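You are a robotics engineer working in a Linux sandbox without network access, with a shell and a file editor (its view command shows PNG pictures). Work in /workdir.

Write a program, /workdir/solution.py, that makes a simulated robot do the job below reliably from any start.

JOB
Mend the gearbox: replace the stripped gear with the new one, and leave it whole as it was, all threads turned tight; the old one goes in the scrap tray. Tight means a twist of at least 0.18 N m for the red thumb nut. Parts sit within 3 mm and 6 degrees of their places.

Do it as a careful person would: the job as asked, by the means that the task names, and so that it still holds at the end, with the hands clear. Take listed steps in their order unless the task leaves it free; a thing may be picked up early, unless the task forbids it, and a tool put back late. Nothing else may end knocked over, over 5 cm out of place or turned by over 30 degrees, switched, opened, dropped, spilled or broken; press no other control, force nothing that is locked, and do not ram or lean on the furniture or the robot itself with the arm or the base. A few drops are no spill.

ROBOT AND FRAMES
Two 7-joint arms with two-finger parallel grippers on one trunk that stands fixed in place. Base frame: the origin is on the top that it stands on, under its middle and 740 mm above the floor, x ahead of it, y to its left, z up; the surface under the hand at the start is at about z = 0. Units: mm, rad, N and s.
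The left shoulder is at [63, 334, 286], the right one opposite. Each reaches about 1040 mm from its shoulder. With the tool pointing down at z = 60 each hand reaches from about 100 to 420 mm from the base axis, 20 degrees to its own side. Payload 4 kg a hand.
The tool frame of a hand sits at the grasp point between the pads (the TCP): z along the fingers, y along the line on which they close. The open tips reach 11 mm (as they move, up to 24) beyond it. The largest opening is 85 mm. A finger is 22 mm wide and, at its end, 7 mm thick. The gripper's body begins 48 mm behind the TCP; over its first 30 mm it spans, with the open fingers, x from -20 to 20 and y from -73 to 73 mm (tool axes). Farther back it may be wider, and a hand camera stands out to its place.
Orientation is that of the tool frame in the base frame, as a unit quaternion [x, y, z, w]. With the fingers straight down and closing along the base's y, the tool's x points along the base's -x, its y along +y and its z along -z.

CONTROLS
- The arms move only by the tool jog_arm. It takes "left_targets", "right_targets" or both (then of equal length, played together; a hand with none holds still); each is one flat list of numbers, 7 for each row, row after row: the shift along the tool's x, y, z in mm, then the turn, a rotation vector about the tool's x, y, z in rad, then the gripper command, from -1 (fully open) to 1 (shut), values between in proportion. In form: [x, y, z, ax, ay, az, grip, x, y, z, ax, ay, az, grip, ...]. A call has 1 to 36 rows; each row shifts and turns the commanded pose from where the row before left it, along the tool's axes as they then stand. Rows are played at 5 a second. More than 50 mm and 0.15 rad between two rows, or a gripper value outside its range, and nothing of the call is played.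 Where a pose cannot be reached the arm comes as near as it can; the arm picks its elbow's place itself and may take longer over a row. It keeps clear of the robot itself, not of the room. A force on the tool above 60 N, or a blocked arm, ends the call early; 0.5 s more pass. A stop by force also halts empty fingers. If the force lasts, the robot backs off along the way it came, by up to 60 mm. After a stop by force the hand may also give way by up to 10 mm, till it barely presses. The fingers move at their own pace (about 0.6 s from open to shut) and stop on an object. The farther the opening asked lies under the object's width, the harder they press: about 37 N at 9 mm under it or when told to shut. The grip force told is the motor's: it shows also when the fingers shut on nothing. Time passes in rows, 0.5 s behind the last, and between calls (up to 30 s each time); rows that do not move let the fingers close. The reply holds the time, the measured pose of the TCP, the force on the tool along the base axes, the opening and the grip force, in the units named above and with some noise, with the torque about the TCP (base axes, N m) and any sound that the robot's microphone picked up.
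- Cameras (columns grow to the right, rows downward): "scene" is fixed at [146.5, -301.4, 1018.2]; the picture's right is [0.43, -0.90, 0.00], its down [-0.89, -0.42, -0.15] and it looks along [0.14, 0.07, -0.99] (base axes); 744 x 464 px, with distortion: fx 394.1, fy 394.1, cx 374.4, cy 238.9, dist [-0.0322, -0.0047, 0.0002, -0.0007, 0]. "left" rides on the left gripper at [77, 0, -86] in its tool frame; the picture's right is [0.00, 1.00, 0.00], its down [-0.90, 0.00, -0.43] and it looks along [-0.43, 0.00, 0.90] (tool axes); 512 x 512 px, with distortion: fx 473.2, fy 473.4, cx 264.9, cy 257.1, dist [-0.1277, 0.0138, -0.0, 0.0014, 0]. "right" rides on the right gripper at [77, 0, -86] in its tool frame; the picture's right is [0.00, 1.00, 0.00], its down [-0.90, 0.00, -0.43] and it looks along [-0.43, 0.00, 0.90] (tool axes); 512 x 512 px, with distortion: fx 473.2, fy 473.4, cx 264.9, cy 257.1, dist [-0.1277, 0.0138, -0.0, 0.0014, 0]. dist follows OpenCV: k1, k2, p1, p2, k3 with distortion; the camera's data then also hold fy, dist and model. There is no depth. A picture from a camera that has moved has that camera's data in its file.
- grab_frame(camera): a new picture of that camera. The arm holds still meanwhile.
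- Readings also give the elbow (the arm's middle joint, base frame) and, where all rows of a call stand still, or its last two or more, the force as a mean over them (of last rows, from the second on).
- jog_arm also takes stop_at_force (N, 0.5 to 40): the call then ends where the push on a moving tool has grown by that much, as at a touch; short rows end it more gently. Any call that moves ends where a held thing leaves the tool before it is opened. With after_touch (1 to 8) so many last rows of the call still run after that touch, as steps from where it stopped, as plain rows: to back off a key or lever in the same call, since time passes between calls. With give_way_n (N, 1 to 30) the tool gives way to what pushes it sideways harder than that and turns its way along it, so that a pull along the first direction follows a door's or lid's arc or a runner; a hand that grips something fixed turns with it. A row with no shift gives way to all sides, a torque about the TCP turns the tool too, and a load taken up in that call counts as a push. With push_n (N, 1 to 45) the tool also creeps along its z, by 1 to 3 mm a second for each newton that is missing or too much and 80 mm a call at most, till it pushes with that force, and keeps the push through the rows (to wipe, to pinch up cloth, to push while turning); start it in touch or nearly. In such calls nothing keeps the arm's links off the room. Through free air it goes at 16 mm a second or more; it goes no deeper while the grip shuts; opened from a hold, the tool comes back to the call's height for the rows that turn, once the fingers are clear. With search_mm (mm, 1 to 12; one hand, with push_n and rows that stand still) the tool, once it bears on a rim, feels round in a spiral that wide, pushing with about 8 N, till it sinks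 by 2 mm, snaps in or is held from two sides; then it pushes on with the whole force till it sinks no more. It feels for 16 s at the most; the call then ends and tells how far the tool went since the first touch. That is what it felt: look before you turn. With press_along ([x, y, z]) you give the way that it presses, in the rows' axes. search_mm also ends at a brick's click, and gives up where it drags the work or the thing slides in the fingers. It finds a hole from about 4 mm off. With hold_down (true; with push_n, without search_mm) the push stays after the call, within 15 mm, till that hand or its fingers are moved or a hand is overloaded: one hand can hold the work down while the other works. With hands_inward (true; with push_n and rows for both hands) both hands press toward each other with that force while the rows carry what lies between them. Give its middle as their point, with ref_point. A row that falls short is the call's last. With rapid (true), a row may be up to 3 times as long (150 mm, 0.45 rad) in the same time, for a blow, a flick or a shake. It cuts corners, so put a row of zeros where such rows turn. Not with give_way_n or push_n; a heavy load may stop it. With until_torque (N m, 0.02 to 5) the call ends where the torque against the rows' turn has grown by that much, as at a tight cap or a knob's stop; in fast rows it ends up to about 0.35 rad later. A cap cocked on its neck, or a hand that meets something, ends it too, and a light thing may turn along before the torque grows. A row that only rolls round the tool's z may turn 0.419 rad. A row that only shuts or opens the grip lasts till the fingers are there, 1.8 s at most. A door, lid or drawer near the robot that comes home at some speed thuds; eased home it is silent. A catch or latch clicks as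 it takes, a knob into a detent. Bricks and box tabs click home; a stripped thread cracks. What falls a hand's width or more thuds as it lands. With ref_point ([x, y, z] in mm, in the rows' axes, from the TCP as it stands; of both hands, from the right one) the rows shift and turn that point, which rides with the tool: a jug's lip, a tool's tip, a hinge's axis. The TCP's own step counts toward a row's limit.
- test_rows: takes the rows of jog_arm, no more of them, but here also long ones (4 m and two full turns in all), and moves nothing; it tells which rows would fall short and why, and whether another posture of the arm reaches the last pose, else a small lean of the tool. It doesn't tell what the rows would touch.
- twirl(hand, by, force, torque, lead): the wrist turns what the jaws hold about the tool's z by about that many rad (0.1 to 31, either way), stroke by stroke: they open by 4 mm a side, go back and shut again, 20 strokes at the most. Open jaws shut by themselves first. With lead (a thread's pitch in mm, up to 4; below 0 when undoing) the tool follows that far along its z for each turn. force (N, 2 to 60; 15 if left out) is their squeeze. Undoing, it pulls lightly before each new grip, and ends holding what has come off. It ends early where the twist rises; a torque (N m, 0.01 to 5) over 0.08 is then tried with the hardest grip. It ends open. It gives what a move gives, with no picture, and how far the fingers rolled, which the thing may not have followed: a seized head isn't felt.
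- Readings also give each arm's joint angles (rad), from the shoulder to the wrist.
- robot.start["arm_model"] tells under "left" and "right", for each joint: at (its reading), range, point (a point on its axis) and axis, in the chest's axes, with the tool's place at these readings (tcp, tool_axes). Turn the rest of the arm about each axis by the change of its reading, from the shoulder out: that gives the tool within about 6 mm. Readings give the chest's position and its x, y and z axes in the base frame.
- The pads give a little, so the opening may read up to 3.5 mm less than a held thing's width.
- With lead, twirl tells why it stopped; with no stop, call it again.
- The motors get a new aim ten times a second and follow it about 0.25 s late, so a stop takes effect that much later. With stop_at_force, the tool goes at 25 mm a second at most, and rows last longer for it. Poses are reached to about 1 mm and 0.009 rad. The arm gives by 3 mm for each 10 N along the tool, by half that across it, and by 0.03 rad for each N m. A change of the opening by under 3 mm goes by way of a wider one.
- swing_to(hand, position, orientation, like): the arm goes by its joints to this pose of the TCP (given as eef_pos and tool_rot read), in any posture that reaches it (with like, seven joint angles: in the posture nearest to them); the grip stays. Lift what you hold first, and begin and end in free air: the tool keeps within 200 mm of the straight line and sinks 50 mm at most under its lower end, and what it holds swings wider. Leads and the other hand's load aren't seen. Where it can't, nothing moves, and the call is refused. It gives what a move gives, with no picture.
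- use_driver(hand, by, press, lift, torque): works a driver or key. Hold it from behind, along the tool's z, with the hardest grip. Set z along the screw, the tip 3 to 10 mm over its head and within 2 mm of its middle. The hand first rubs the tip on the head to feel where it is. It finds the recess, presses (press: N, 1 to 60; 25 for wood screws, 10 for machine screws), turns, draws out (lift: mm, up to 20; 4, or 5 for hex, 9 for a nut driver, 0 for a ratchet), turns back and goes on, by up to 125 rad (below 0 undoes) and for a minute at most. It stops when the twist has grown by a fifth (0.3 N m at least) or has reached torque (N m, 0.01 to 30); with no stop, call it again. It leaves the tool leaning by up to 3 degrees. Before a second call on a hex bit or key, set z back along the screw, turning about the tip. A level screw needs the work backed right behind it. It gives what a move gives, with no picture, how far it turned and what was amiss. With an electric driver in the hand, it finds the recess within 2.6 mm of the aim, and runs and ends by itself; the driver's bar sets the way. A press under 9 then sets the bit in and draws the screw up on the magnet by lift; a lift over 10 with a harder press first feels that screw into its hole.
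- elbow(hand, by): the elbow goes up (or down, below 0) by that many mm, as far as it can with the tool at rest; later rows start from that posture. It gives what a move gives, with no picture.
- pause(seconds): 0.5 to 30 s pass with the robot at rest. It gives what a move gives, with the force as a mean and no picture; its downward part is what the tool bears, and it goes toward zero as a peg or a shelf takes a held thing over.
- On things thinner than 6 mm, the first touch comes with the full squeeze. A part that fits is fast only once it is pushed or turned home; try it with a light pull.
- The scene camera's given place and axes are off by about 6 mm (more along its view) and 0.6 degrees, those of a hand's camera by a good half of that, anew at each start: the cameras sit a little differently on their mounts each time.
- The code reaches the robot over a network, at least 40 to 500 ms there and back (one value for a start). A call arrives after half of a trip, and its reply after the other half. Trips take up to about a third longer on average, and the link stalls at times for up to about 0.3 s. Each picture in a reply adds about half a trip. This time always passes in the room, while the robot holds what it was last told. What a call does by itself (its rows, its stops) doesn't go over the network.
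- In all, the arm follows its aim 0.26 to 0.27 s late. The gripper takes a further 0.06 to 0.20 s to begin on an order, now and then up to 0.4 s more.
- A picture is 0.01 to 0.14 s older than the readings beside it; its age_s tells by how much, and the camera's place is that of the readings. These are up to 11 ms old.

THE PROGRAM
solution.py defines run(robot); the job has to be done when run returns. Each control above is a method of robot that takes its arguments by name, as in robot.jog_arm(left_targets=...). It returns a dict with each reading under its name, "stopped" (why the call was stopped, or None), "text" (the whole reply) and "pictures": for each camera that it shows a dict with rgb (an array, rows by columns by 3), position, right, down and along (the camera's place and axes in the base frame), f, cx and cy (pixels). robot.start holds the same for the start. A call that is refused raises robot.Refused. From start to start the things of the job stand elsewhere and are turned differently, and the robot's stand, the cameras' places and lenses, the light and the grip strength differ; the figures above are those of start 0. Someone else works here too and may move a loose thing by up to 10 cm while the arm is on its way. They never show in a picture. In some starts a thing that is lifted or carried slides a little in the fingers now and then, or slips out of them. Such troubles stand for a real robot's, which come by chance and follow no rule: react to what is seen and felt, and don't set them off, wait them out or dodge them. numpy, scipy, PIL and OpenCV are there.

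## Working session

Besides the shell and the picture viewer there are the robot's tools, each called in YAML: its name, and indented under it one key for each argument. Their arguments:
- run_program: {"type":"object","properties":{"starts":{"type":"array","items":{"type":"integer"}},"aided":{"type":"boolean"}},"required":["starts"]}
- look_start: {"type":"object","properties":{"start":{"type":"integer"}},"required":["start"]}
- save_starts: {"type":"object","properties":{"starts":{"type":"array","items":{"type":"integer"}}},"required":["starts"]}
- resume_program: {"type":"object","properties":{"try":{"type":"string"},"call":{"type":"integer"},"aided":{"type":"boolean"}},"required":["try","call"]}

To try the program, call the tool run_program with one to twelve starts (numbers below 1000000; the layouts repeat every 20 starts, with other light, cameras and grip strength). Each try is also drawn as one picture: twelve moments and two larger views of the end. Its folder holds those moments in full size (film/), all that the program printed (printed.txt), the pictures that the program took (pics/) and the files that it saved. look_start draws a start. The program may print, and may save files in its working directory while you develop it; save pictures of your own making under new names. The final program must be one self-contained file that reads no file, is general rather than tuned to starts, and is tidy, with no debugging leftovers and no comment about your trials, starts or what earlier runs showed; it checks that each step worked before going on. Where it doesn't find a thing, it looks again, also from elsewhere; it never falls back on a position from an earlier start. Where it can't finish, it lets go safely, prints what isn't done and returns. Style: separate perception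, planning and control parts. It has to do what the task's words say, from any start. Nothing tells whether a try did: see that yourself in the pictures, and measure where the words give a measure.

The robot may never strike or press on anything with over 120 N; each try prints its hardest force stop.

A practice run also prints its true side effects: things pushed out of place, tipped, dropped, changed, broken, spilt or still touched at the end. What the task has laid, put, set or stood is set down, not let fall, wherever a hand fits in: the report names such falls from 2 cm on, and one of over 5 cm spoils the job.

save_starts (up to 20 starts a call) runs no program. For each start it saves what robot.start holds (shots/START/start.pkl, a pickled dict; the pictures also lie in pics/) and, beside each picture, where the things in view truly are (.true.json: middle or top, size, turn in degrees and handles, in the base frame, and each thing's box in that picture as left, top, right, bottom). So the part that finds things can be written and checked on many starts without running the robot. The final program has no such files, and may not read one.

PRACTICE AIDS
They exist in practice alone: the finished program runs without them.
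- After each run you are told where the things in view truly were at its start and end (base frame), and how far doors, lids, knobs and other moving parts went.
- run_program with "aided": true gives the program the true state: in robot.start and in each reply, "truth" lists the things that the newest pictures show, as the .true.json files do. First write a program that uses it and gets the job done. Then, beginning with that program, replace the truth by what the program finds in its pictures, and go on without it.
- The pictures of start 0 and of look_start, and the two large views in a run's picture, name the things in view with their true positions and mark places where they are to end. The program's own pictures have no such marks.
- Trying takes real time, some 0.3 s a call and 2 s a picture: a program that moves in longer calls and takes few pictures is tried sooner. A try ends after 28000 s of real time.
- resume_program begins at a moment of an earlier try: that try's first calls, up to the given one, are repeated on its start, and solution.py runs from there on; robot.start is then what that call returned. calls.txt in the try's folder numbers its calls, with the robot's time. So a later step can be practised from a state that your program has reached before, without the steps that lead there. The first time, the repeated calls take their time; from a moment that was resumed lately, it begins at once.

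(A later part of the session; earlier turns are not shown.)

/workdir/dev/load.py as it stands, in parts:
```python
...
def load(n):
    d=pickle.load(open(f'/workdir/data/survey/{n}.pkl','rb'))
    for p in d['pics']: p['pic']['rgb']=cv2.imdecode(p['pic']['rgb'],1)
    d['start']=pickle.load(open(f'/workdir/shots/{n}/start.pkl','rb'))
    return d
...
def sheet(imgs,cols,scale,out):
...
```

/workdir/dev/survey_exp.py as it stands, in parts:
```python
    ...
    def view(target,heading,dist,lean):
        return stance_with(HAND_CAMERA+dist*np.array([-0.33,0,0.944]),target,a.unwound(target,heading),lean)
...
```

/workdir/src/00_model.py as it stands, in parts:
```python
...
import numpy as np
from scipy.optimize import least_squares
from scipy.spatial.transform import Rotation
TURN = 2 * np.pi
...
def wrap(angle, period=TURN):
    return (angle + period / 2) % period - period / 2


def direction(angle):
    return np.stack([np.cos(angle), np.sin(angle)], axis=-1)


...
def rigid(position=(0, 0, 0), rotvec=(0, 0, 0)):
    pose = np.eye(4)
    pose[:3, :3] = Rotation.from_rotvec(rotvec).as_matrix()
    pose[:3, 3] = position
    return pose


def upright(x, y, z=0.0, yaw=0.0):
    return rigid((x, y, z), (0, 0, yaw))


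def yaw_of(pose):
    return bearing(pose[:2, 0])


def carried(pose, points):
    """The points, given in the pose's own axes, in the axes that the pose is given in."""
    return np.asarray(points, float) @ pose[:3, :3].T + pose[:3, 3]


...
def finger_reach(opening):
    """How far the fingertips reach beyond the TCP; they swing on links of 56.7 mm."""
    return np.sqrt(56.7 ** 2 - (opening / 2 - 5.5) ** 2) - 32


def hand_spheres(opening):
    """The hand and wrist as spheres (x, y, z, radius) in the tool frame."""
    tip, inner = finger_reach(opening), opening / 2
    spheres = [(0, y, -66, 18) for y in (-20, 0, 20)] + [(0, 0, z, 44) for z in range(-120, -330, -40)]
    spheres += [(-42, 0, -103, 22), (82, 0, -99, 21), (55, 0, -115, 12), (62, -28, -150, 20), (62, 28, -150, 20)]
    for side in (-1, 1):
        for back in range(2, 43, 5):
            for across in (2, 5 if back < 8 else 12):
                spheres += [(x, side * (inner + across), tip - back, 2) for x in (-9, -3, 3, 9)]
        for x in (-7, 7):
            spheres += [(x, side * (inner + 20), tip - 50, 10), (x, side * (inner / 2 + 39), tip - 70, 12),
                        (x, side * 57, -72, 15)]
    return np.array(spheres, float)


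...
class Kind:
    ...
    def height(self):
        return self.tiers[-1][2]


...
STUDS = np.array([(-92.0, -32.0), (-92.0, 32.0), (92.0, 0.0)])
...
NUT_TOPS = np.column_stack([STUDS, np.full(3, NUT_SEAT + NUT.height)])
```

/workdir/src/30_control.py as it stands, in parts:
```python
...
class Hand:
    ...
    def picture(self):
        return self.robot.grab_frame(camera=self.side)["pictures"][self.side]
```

View /workdir/dev/a.png

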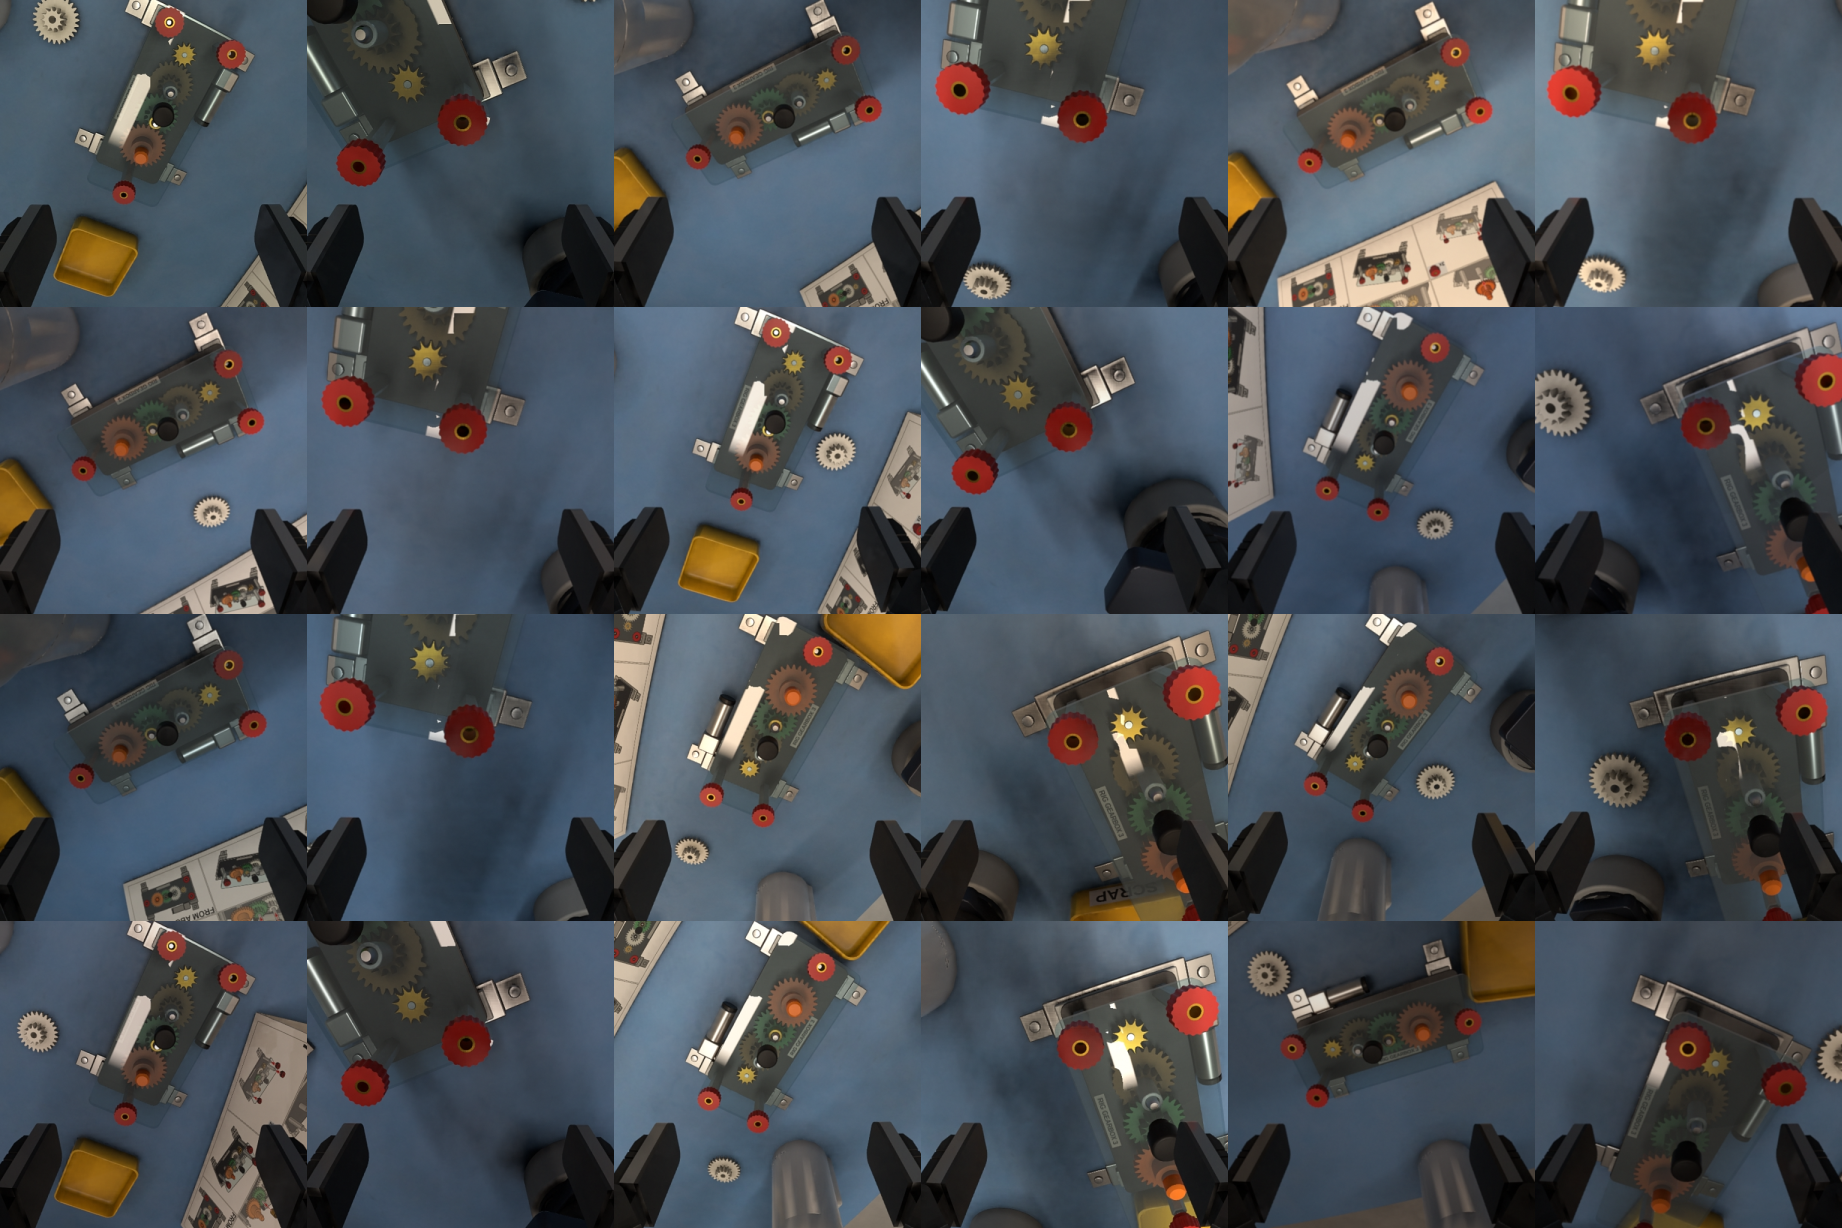

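```bash
cd /workdir; cat > src/10_views.py <<'E'

# ======================================================================================================
# Perception
# ======================================================================================================

class Camera:
    """What is learnt about a camera: how it really sits on its mount, and its colour cast."""

    TABLE_TINT = np.array([-0.20, 0.0, 0.17])

    def __init__(self):
        self.mount = np.eye(4)
        self.calibrated = False
        self.casts = []

    def balanced(self, rgb):
        """The picture as floats, with the cast taken out that the blue table shows."""
        coarse = np.log(cv2.blur(rgb, (5, 5))[::4, ::4] + 1.0)
        tint = coarse - coarse[..., 1:2]
        table = (np.abs(tint - self.TABLE_TINT).max(axis=2) < 0.12) & (coarse[..., 1] > np.log(40))
        if table.mean() > 0.2:
            self.casts.append(np.median(tint[table], axis=0) - self.TABLE_TINT)
        cast = np.median(self.casts, axis=0) if self.casts else np.zeros(3)
        return (rgb * np.exp(-cast)).astype(np.float32)


class View:
    """A picture with the place that it was taken from."""

    def __init__(self, picture, camera, tool=None, opening=None):
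        self.camera, self.tool, self.opening = camera, tool, opening
        self.image = camera.balanced(picture["rgb"])
        axes = np.column_stack([picture["right"], picture["down"], picture["along"]])
        self.given = rigid(picture["position"], Rotation.from_matrix(axes).as_rotvec())
        self.matrix = np.array([[picture["f"], 0, picture["cx"]], [0, picture["fy"], picture["cy"]], [0, 0, 1]])
        self.distortion = np.array(picture["dist"], float)
        self.size = np.array(self.image.shape[1::-1])
        self._masks = {}

    @property
    def pose(self):
        return self.given @ self.camera.mount

    @property
    def eye(self):
        return self.pose[:3, 3]

    def project(self, points, pose=None):
        """The pixels of points; those well out of view come out far outside the picture."""
        pose = self.pose if pose is None else pose
        local = (np.asarray(points, float) - pose[:3, 3]) @ pose[:3, :3]
        depth = np.maximum(local[..., 2], 1.0)
        x, y = local[..., 0] / depth, local[..., 1] / depth
        k1, k2, p1, p2, k3 = self.distortion
        r2 = x * x + y * y
        near = np.minimum(r2, 1.6)
        radial = 1 + near * (k1 + near * (k2 + near * k3))
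        pixels = np.stack([x * radial + 2 * p1 * x * y + p2 * (r2 + 2 * x * x),
                           y * radial + 2 * p2 * x * y + p1 * (r2 + 2 * y * y)], axis=-1)
        pixels = pixels * self.matrix.diagonal()[:2] + self.matrix[:2, 2]
        return np.where(((local[..., 2] > 1) & (r2 < 4))[..., None], pixels, -1e4)

    def on_plane(self, pixels, z):
        """The points at height z that the pixels show."""
        pixels = np.asarray(pixels, float)
        flat = cv2.undistortPoints(pixels.reshape(-1, 1, 2), self.matrix, self.distortion)[:, 0]
        rays = np.column_stack([flat, np.ones(len(flat))]) @ self.pose[:3, :3].T
        points = self.eye + rays * ((z - self.eye[2]) / np.minimum(rays[:, 2], -1e-3))[:, None]
        return points.reshape(*pixels.shape[:-1], 3)

    def scale_at(self, point):
        """Pixels to the mm."""
        return self.matrix[0, 0] / max((np.asarray(point) - self.eye) @ self.pose[:3, 2], 1.0)

    def inside(self, pixels, border=0):
        return np.all((pixels >= border) & (pixels <= self.size - 1 - border), axis=-1)

    def at(self, mask, points):
        """A mask's values at points of the room; False out of view."""
        pixels = self.project(points)
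        inside = self.inside(pixels)
        columns, rows = np.moveaxis(np.where(inside[..., None], pixels, 0).round().astype(int), -1, 0)
        return inside & mask[rows, columns].astype(bool)

    def mask(self, colour):
        if colour not in self._masks:
            self._masks[colour] = colour_mask(self.image, colour)
        return self._masks[colour]

    def blobs(self, colour, least=12):
        """The patches of a colour, each as the pixels of its outline."""
        mask = cv2.morphologyEx(self.mask(colour).astype(np.uint8), cv2.MORPH_CLOSE, np.ones((3, 3), np.uint8))
        outlines, _ = cv2.findContours(mask, cv2.RETR_EXTERNAL, cv2.CHAIN_APPROX_NONE)
        return [outline[:, 0].astype(np.float32) for outline in outlines if cv2.contourArea(outline) >= least]


def colour_mask(image, colour):
    smooth = cv2.GaussianBlur(image, (0, 0), 1.5 if colour == "table" else 0.8)
    red, green, blue = np.moveaxis(np.log(smooth + 4), 2, 0)
    warmth, level = red - blue, smooth.max(axis=2)
    if colour == "table":
        return (warmth < -0.16) & (warmth > -0.62) & (np.abs(green - (red + blue) / 2 - 0.015) < 0.06) & (level > 38)
    if colour == "red":
        return (red - green > 0.5) & (green - blue < 0.25) & (level > 40)
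    if colour == "orange":
        return (red - green > 0.35) & (green - blue > 0.3) & (level > 45)
    if colour == "yellow":
        return (red - green > 0.1) & (red - green < 0.55) & (green - blue > 0.65) & (level > 40)
    if colour == "green":
        return (green - red > 0.25) & (green - blue > 0.1) & (level > 30)
    if colour == "white":
        return (warmth > -0.08) & (warmth < 0.4) & (level > 70)
    raise ValueError(colour)
E
cat > dev/build.py <<'E'
import glob
def source(*extra):
    return ''.join(open(f).read() for f in sorted(glob.glob('/workdir/src/*.py'))+list(extra))
E
cat > dev/S.py <<'E'
import glob
for _f in sorted(glob.glob('/workdir/src/*.py')): exec(compile(open(_f).read(),_f,'exec'))
np.set_printoptions(precision=2,suppress=True,linewidth=200)
E
cd dev; cat > t1.py <<'E'
from S import *; from load import *
import sys
ims=[]
for n,idx in ((10,[1,3,9,12,15,22]),(9,[2,4,8,12,16,27]),(0,[2,4,8,12,14,20]),(16,[2,4,8,12,14,22])):
    d=load(n); cams={c:Camera() for c in ('left','right','scene')}
    vs=[View(p['pic'],cams[p['cam']]) for p in d['pics']]
    for i in idx:
        v=vs[i]; im=np.clip(v.image,0,255).astype(np.uint8)
        for c,col in (('table',(0,0,160)),('red',(255,0,0)),('orange',(255,0,255)),('yellow',(255,255,0)),('green',(0,255,0))):
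            im[v.mask(c)]=im[v.mask(c)]*.4+np.array(col)*.6
        ims.append(im[:,116:628] if im.shape[1]>512 else im)
sheet(ims,6,0.6,'a.png')
E
python3 t1.py
```

```text
(no output)
```

View /workdir/dev/a.png

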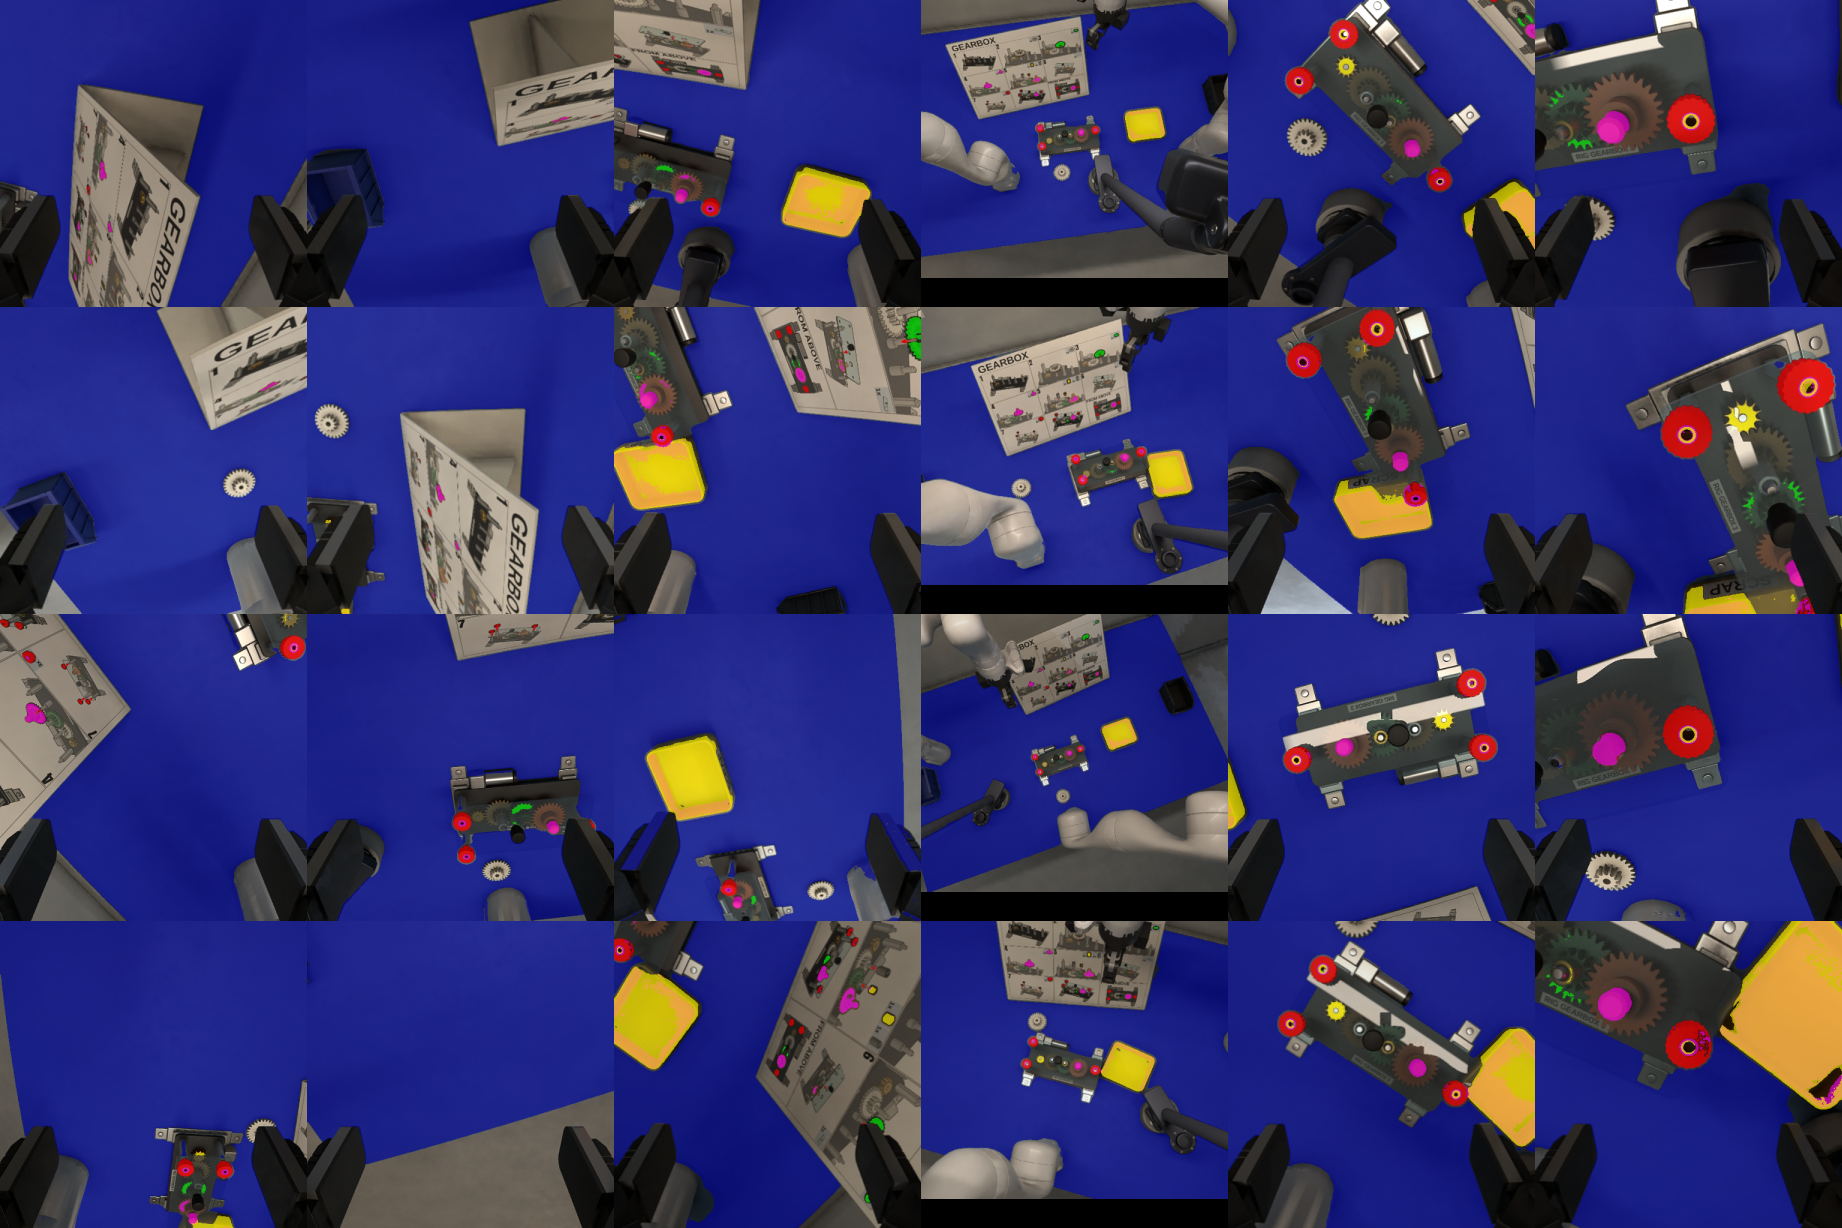

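```bash
cd /workdir; python3 - <<'E'
p='src/10_views.py'; s=open(p).read()
s=s.replace('''    def mask(self, colour):
        if colour not in self._masks:
            self._masks[colour] = colour_mask(self.image, colour)
        return self._masks[colour]
''','''    def drawn(self, *bodies):
        """The mask of convex bodies, each given by points."""
        mask = np.zeros(self.image.shape[:2], np.uint8)
        for points in bodies:
            pixels = self.project(points)
            pixels = pixels[pixels[:, 0] > -1e4]
            if len(pixels) > 2:
                cv2.fillConvexPoly(mask, cv2.convexHull((pixels * 16).round().astype(np.int32)), 1, shift=4)
        return mask.astype(bool)

    def mask(self, name):
        """The pixels of a colour that the fingers don't cover; or those that they do."""
        if name not in self._masks:
            if name != "fingers":
                self._masks[name] = colour_mask(self.image, name) & ~self.mask("fingers")
            else:
                bodies = [] if self.tool is None else finger_bodies(self.opening, 0.3 if self.camera.calibrated else 4)
                self._masks[name] = self.drawn(*(carried(self.tool, body) for body in bodies))
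        return self._masks[name]
''')
open(p,'w').write(s)
p='src/00_model.py'; s=open(p).read()
s=s.replace('''def hand_spheres(opening):''','''def finger_bodies(opening, margin):
    """The two fingers as the corners of convex bodies in the tool frame."""
    tip = finger_reach(opening) + margin
    sections = [(0, 7), (8, 8), (20, 15), (45, 22), (60, 34)]
    return [np.array([(x * (11 + margin), side * (opening / 2 + y), tip - back)
                      for back, thick in sections for x in (-1, 1) for y in (-margin, thick + margin)])
            for side in (-1, 1)]


def hand_spheres(opening):''')
open(p,'w').write(s)
E
cat > src/11_survey.py <<'E'


def pose_through(model, seen):
    """The upright pose that brings the model's points nearest to the seen ones."""
    model, seen = (np.asarray(points)[:, 0] + 1j * np.asarray(points)[:, 1] for points in (model, seen))
    yaw = np.angle(np.vdot(model - model.mean(), seen - seen.mean()))
    origin = seen.mean() - model.mean() * np.exp(1j * yaw)
    return upright(origin.real, origin.imag, 0, yaw)


def footprints(view, colour, z, least=12):
    """The patches of a colour, laid on the plane at height z: middle, sides and yaw of the box round each."""
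    for outline in view.blobs(colour, least):
        if view.inside(outline, 2).all():
            middle, sides, degrees = cv2.minAreaRect(view.on_plane(outline, z)[:, :2].astype(np.float32))
            turn = TURN / 4 * (sides[1] > sides[0])
            yield np.array(middle), sorted(sides, reverse=True), np.radians(degrees) + turn


def find_gearbox(views):
    """The gearbox's rough pose, from red patches that stand as its three nuts do; or None."""
    spots = np.array([middle for view in views for middle, sides, _ in footprints(view, "red", NUT_TOPS[0, 2] - 4)
                      if sides[1] > 17 and sides[0] < 48]).reshape(-1, 2)
    best, most = None, 0
    span = np.linalg.norm(STUDS[2] - STUDS[0])
    for first, second in permutations(spots, 2):
        if abs(np.linalg.norm(first - second) - span) > 14:
            continue
        pose = pose_through(STUDS[[0, 2]], [first, second])
        near = np.linalg.norm(carried(pose, NUT_TOPS)[:, None, :2] - spots, axis=2) < 15
        if near.any(axis=1).all() and near.sum() > most:
            studs, found = np.nonzero(near)
            best, most = pose_through(STUDS[studs], spots[found]), near.sum()
    return best


def find_tray(views):
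    """The tray's pose, from the pictures that show all of its rim; or None."""
    found = [(middle, yaw, view.scale_at((*middle, 0))) for view in views
             for middle, sides, yaw in footprints(view, "yellow", TRAY[2], 300)
             if abs(sides[0] - TRAY[0]) < 16 and abs(sides[1] - TRAY[1]) < 16]
    if not found:
        return None
    middle, yaw, _ = max(found, key=lambda sighting: sighting[2])
    return upright(*middle, 0, yaw)


def nut_middle(view, top, reach):
    """The pixel of the middle of a nut's brass insert, within reach (mm) of where top shows; or None."""
    scale, pixel = view.scale_at(top), view.project(top)
    red = view.mask("red")
    count, labels, stats, middles = cv2.connectedComponentsWithStats((~red).astype(np.uint8), connectivity=4)
    for label in sorted(range(1, count), key=lambda i: np.linalg.norm(middles[i] - pixel)):
        if np.linalg.norm(middles[label] - pixel) > reach * scale:
            break
        if 0.5 < stats[label, cv2.CC_STAT_AREA] / (np.pi * (NUT_INSERT * scale) ** 2) < 1.5:
            return _ring_middle(view, middles[label], top[2])
    return None


def _ring_middle(view, pixel, z):
    ways = np.column_stack([direction(np.linspace(0, TURN, 48, endpoint=False)), np.zeros(48)])
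    radii = np.linspace(NUT_INSERT - 1.2, NUT_INSERT + 2.2, 35)
    middle = view.on_plane(pixel, z)
    for _ in range(3):
        pixels = view.project(middle + radii[None, :, None] * ways[:, None]).astype(np.float32)
        colours = np.log(cv2.remap(view.image, pixels[..., 0], pixels[..., 1], cv2.INTER_LINEAR) + 6)
        redness = colours[..., 0] - colours[..., 1]
        outer = np.median(redness[:, -6:])
        edges = radii[-1] - np.clip((redness / outer - 0.55) / 0.3, 0, 1).mean(axis=1) * (radii[-1] - radii[0])
        fit = least_squares(lambda p: ways[:, :2] @ p[:2] + p[2] - edges, [0, 0, NUT_INSERT], loss="soft_l1", f_scale=0.1)
        middle[:2] += fit.x[:2]
    return view.project(middle) if np.median(np.abs(fit.fun)) < 0.25 else None


def calibrate(camera, views, box):
    """Finds how the camera sits on its mount, and the gearbox's exact pose, from views of the nuts.
    Gives that pose and the middling error in pixels, which is infinite if too few nuts were seen."""
    for reach in (20, 4):
        tops = carried(box, NUT_TOPS)
        sightings = [(view, i, nut_middle(view, tops[i], reach)) for view in views for i in range(3)]
        sightings = [sighting for sighting in sightings if sighting[2] is not None]
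        if len(sightings) < 10 or len({i for _, i, _ in sightings}) < 3:
            return box, np.inf

        def errors(p):
            mount, tops = rigid(p[:3], p[3:6] / 500), carried(upright(*p[6:9], p[9] / 100), NUT_TOPS)
            misses = [view.project(tops[i], view.given @ mount) - pixel for view, i, pixel in sightings]
            return np.concatenate([*misses, p[:6] / 10, p[8:9] / 3])

        fit = least_squares(errors, [*np.zeros(6), *box[:3, 3], yaw_of(box) * 100], loss="soft_l1", f_scale=0.5)
        camera.mount, box = rigid(fit.x[:3], fit.x[3:6] / 500), upright(*fit.x[6:9], fit.x[9] / 100)
    camera.calibrated = True
    return box, np.median(np.abs(fit.fun[:2 * len(sightings)]))


class TableMap:
    """How high things may stand: whatever a picture shows bare table behind is empty, and so is all above it."""

    CELL, TOP = 8.0, 480.0
    CORNER, SHAPE = np.array([-240.0, -960.0]), (140, 240)

    def __init__(self):
        self.cells = self.CORNER + self.CELL * np.moveaxis(np.indices(self.SHAPE), 0, -1)
        self.height = np.full(self.SHAPE, self.TOP)
        self._distances = None

    def carve(self, view):
        doubt = 5 if view.camera.calibrated else 13
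        bare = cv2.erode(view.mask("table").astype(np.uint8), cv2.getStructuringElement(cv2.MORPH_ELLIPSE, (doubt, doubt)))
        for z in np.arange(0, self.TOP, 2 * self.CELL):
            open_question = self.height > z
            cells = self.cells[open_question]
            empty = view.at(bare, np.column_stack([cells, np.full(len(cells), z)]))
            self.height[open_question] = np.where(empty, z, self.height[open_question])
        self._distances = None

    def leave_out(self, solid, margin):
        """Forgets a thing that is modelled by itself."""
        self.height[solid.flat_distance(self.cells) < margin] = 0
        self._distances = None

    def flat_distance(self):
        return distance_transform_edt(self.height == 0) * self.CELL

    def distance(self, points):
        if self._distances is None:
            levels = np.arange(0, self.TOP, self.CELL)
            self._distances = distance_transform_edt(levels >= self.height[..., None]) * self.CELL - self.CELL / 2
        index = (points - [*self.CORNER, 0]) / self.CELL
        return map_coordinates(self._distances, np.moveaxis(index, -1, 0), order=1, mode="nearest")
E
python3 - <<'E'
p='/workdir/src/00_model.py'; s=open(p).read()
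s=s.replace("from scipy.optimize","from scipy.ndimage import distance_transform_edt, map_coordinates\nfrom scipy.optimize")
s+='''NUT_INSERT = 4.75
TRAY = (130.0, 110.0, 35.0)
'''
open(p,'w').write(s)
E
cd dev; cat > t2.py <<'E'
from S import *; from load import *
import sys,time,pickle
ims=[]; out={}
for n in ALL:
    d=load(n); cams={c:Camera() for c in ('left','right','scene')}
    vs=[View(p['pic'],cams[p['cam']],p['tool'],p['width']) for p in d['pics']]
    sv=[View(d['start']['pictures']['scene'],cams['scene'])]+vs[:13]; cal=vs[13:]
    t0=time.time(); box=find_gearbox(sv); tray=find_tray(sv); T=d['truth']; c=T['clear gearbox cover']
    e0=box[:2,3]-c['centre'][:2]; t1=time.time()
    cam=cams[d['main']]; box,err=calibrate(cam,cal,box); t2=time.time()
    print(n,'coarse',e0,'fine',box[:3,3],'%.2f'%np.degrees(yaw_of(box)),'err %.2f'%err,'mount',cam.mount[:3,3],np.degrees(Rotation.from_matrix(cam.mount[:3,:3]).as_rotvec()),'tray',None if tray is None else (tray[:2,3]-T['scrap tray']['centre'][:2],round(wrap(np.degrees(yaw_of(tray))-T['scrap tray']['yaw'],180))),'%.1f %.1f'%(t1-t0,t2-t1))
    out[n]=(box,cam.mount)
    m=TableMap()
    for v in sv: m.carve(v)
    a=m.height.copy()
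    for v in cal: m.carve(v)
    for h in (a,m.height): ims.append(cv2.applyColorMap((h[::-1,::-1]/480*255).astype(np.uint8),cv2.COLORMAP_TURBO)[...,::-1])
pickle.dump(out,open('cal.pkl','wb'))
sheet(ims,4,2,'a.png')
E
python3 t2.py
```

```text
0 coarse [-5.4 -3.6] fine [ 259.67 -167.02    0.73] -44.97 err 0.13 mount [ 1.11 -0.49  4.33] [-0.06  0.25  0.13] tray (array([-1.91, -5.9 ]), 0) 0.4 0.8
1 coarse [5.3  5.53] fine [ 214.23 -252.42    0.09] -90.06 err 0.22 mount [0.4  1.96 4.57] [-0.22  0.02  0.08] tray (array([3.26, 1.22]), -1) 0.4 0.7
4 coarse [-1.75 -2.05] fine [ 213.25 -304.05    0.  ] -90.17 err inf mount [0. 0. 0.] [0. 0. 0.] tray (array([1.18, 2.01]), 0) 0.4 0.2/workdir/src/11_survey.py:70: RuntimeWarning: divide by zero encountered in divide
  edges = radii[-1] - np.clip((redness / outer - 0.55) / 0.3, 0, 1).mean(axis=1) * (radii[-1] - radii[0])
/workdir/src/11_survey.py:70: RuntimeWarning: invalid value encountered in divide
  edges = radii[-1] - np.clip((redness / outer - 0.55) / 0.3, 0, 1).mean(axis=1) * (radii[-1] - radii[0])
Traceback (most recent call last):
  File "/workdir/dev/t2.py", line 10, in <module>
    cam=cams[d['main']]; box,err=calibrate(cam,cal,box); t2=time.time()
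                                 ~~~~~~~~~^^^^^^^^^^^^^
  File "/workdir/src/11_survey.py", line 81, in calibrate
    sightings = [(view, i, nut_middle(view, tops[i], reach)) for view in views for i in range(3)]
                           ~~~~~~~~~~^^^^^^^^^^^^^^^^^^^^^^
  File "/workdir/src/11_survey.py", line 57, in nut_middle
    return _ring_middle(view, middles[label], top[2])
  File "/workdir/src/11_survey.py", line 71, in _ring_middle
    fit = least_squares(lambda p: ways[:, :2] @ p[:2] + p[2] - edges, [0, 0, NUT_INSERT], loss="soft_l1", f_scale=0.1)
ValueError: Residuals are not finite in the initial point.
```

View /workdir/dev/a.png

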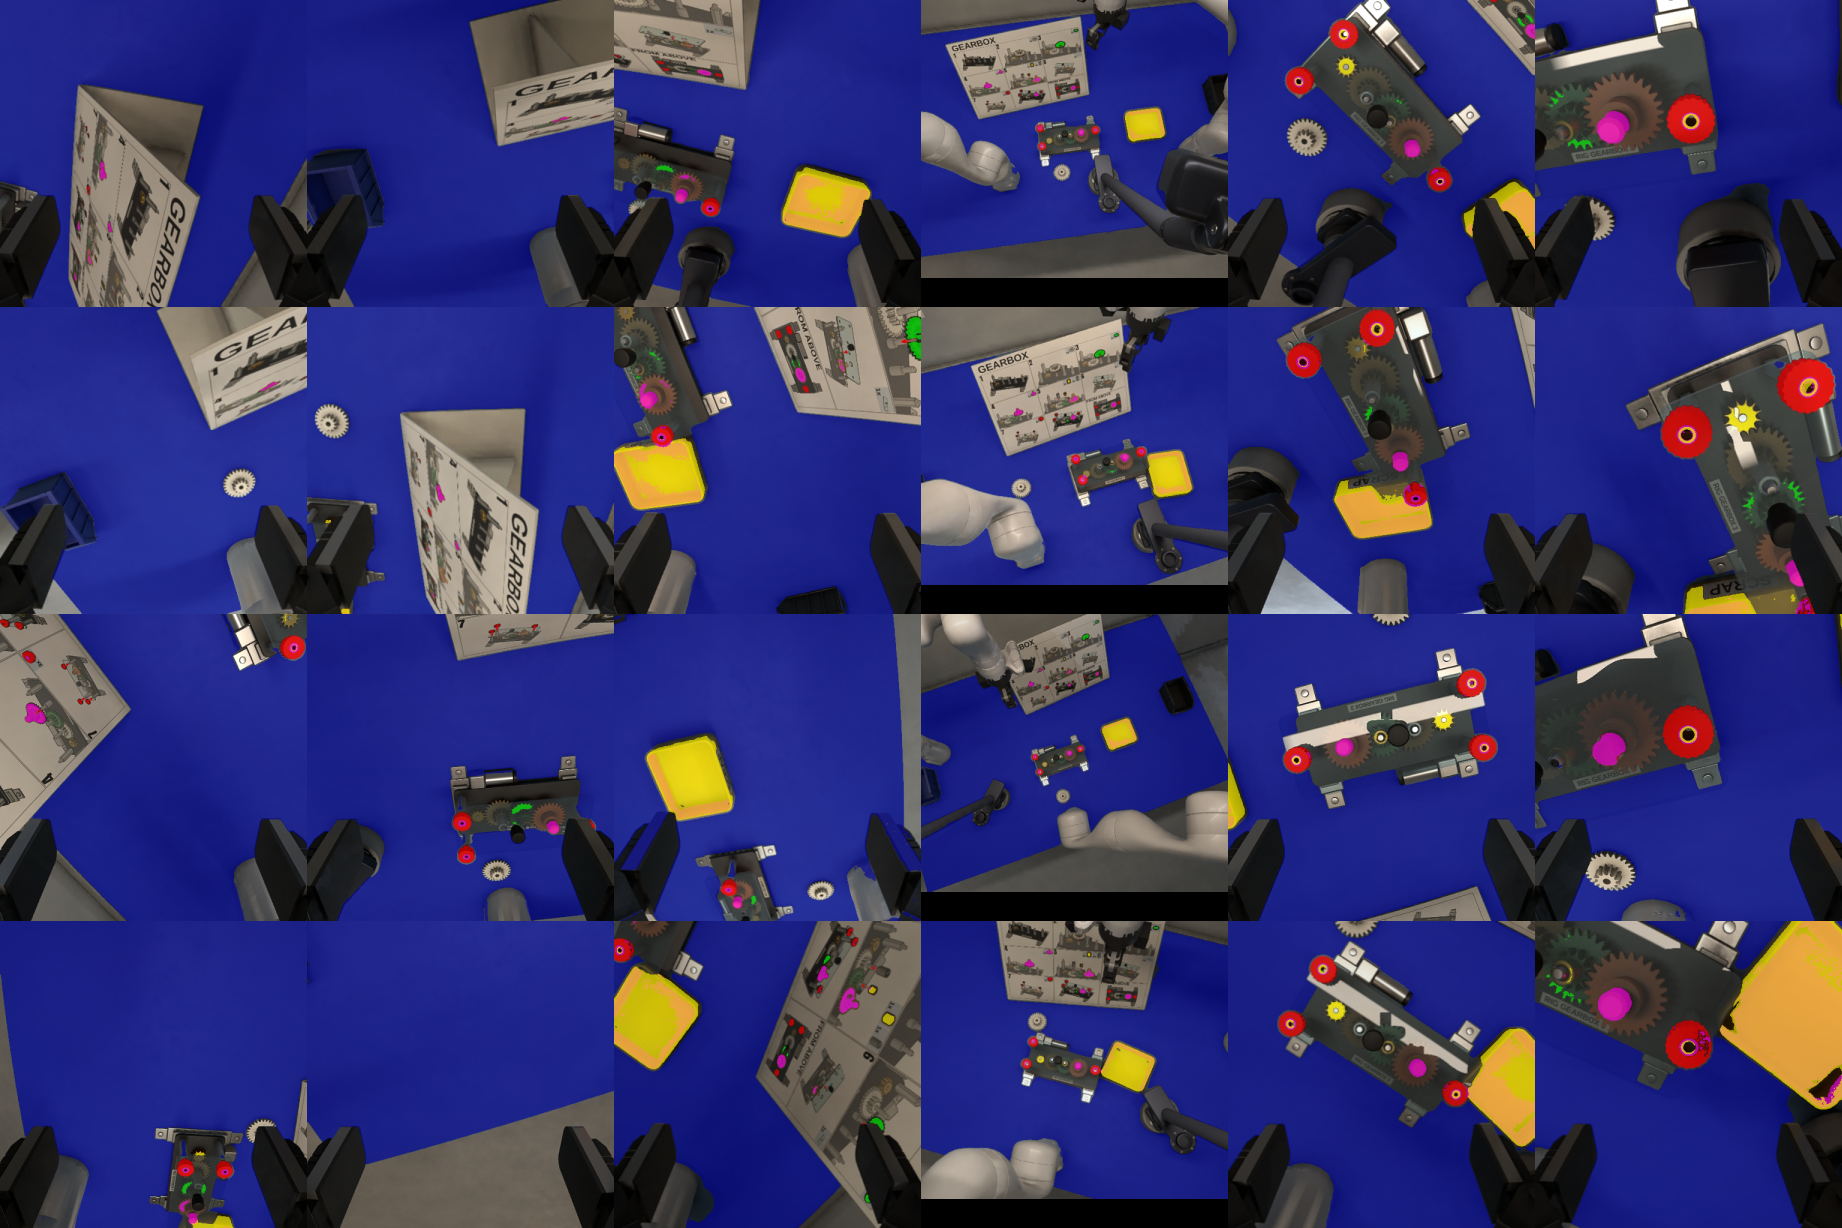

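```bash
cd /workdir/dev; cat > t3.py <<'E'
from S import *; from load import *
ims=[]
for n in (1,4,5):
    d=load(n); cam=Camera(); c=d['truth']['clear gearbox cover']; box=upright(*c['centre'][:2],0,np.radians(c['yaw']))
    k=0
    for p in d['pics'][13:]:
        v=View(p['pic'],cam,p['tool'],p['width'])
        for t in carried(box,NUT_TOPS):
            px=v.project(t)
            if not v.inside(px,25): continue
            s=v.scale_at(t); r=20*s
            M=np.array([[2*r/150,0,px[0]-r],[0,2*r/150,px[1]-r]]); im=cv2.warpAffine(v.image,M,(150,150),flags=cv2.INTER_CUBIC|cv2.WARP_INVERSE_MAP)
            im=np.clip(im*1.3,0,255).astype(np.uint8)
            try: m=nut_middle(v,t,12)
            except Exception: m=None
            if m is not None: cv2.drawMarker(im,tuple(((m-px+r)*150/2/r).round().astype(int).tolist()),(0,255,0),cv2.MARKER_CROSS,8)
            ims.append(im); k+=1
    print(n,k)
sheet(ims,12,1,'a.png')
E
python3 t3.py 2>&1 | grep -v -i -E "warn|edges"
```

```text
1 31
4 19
5 31
```

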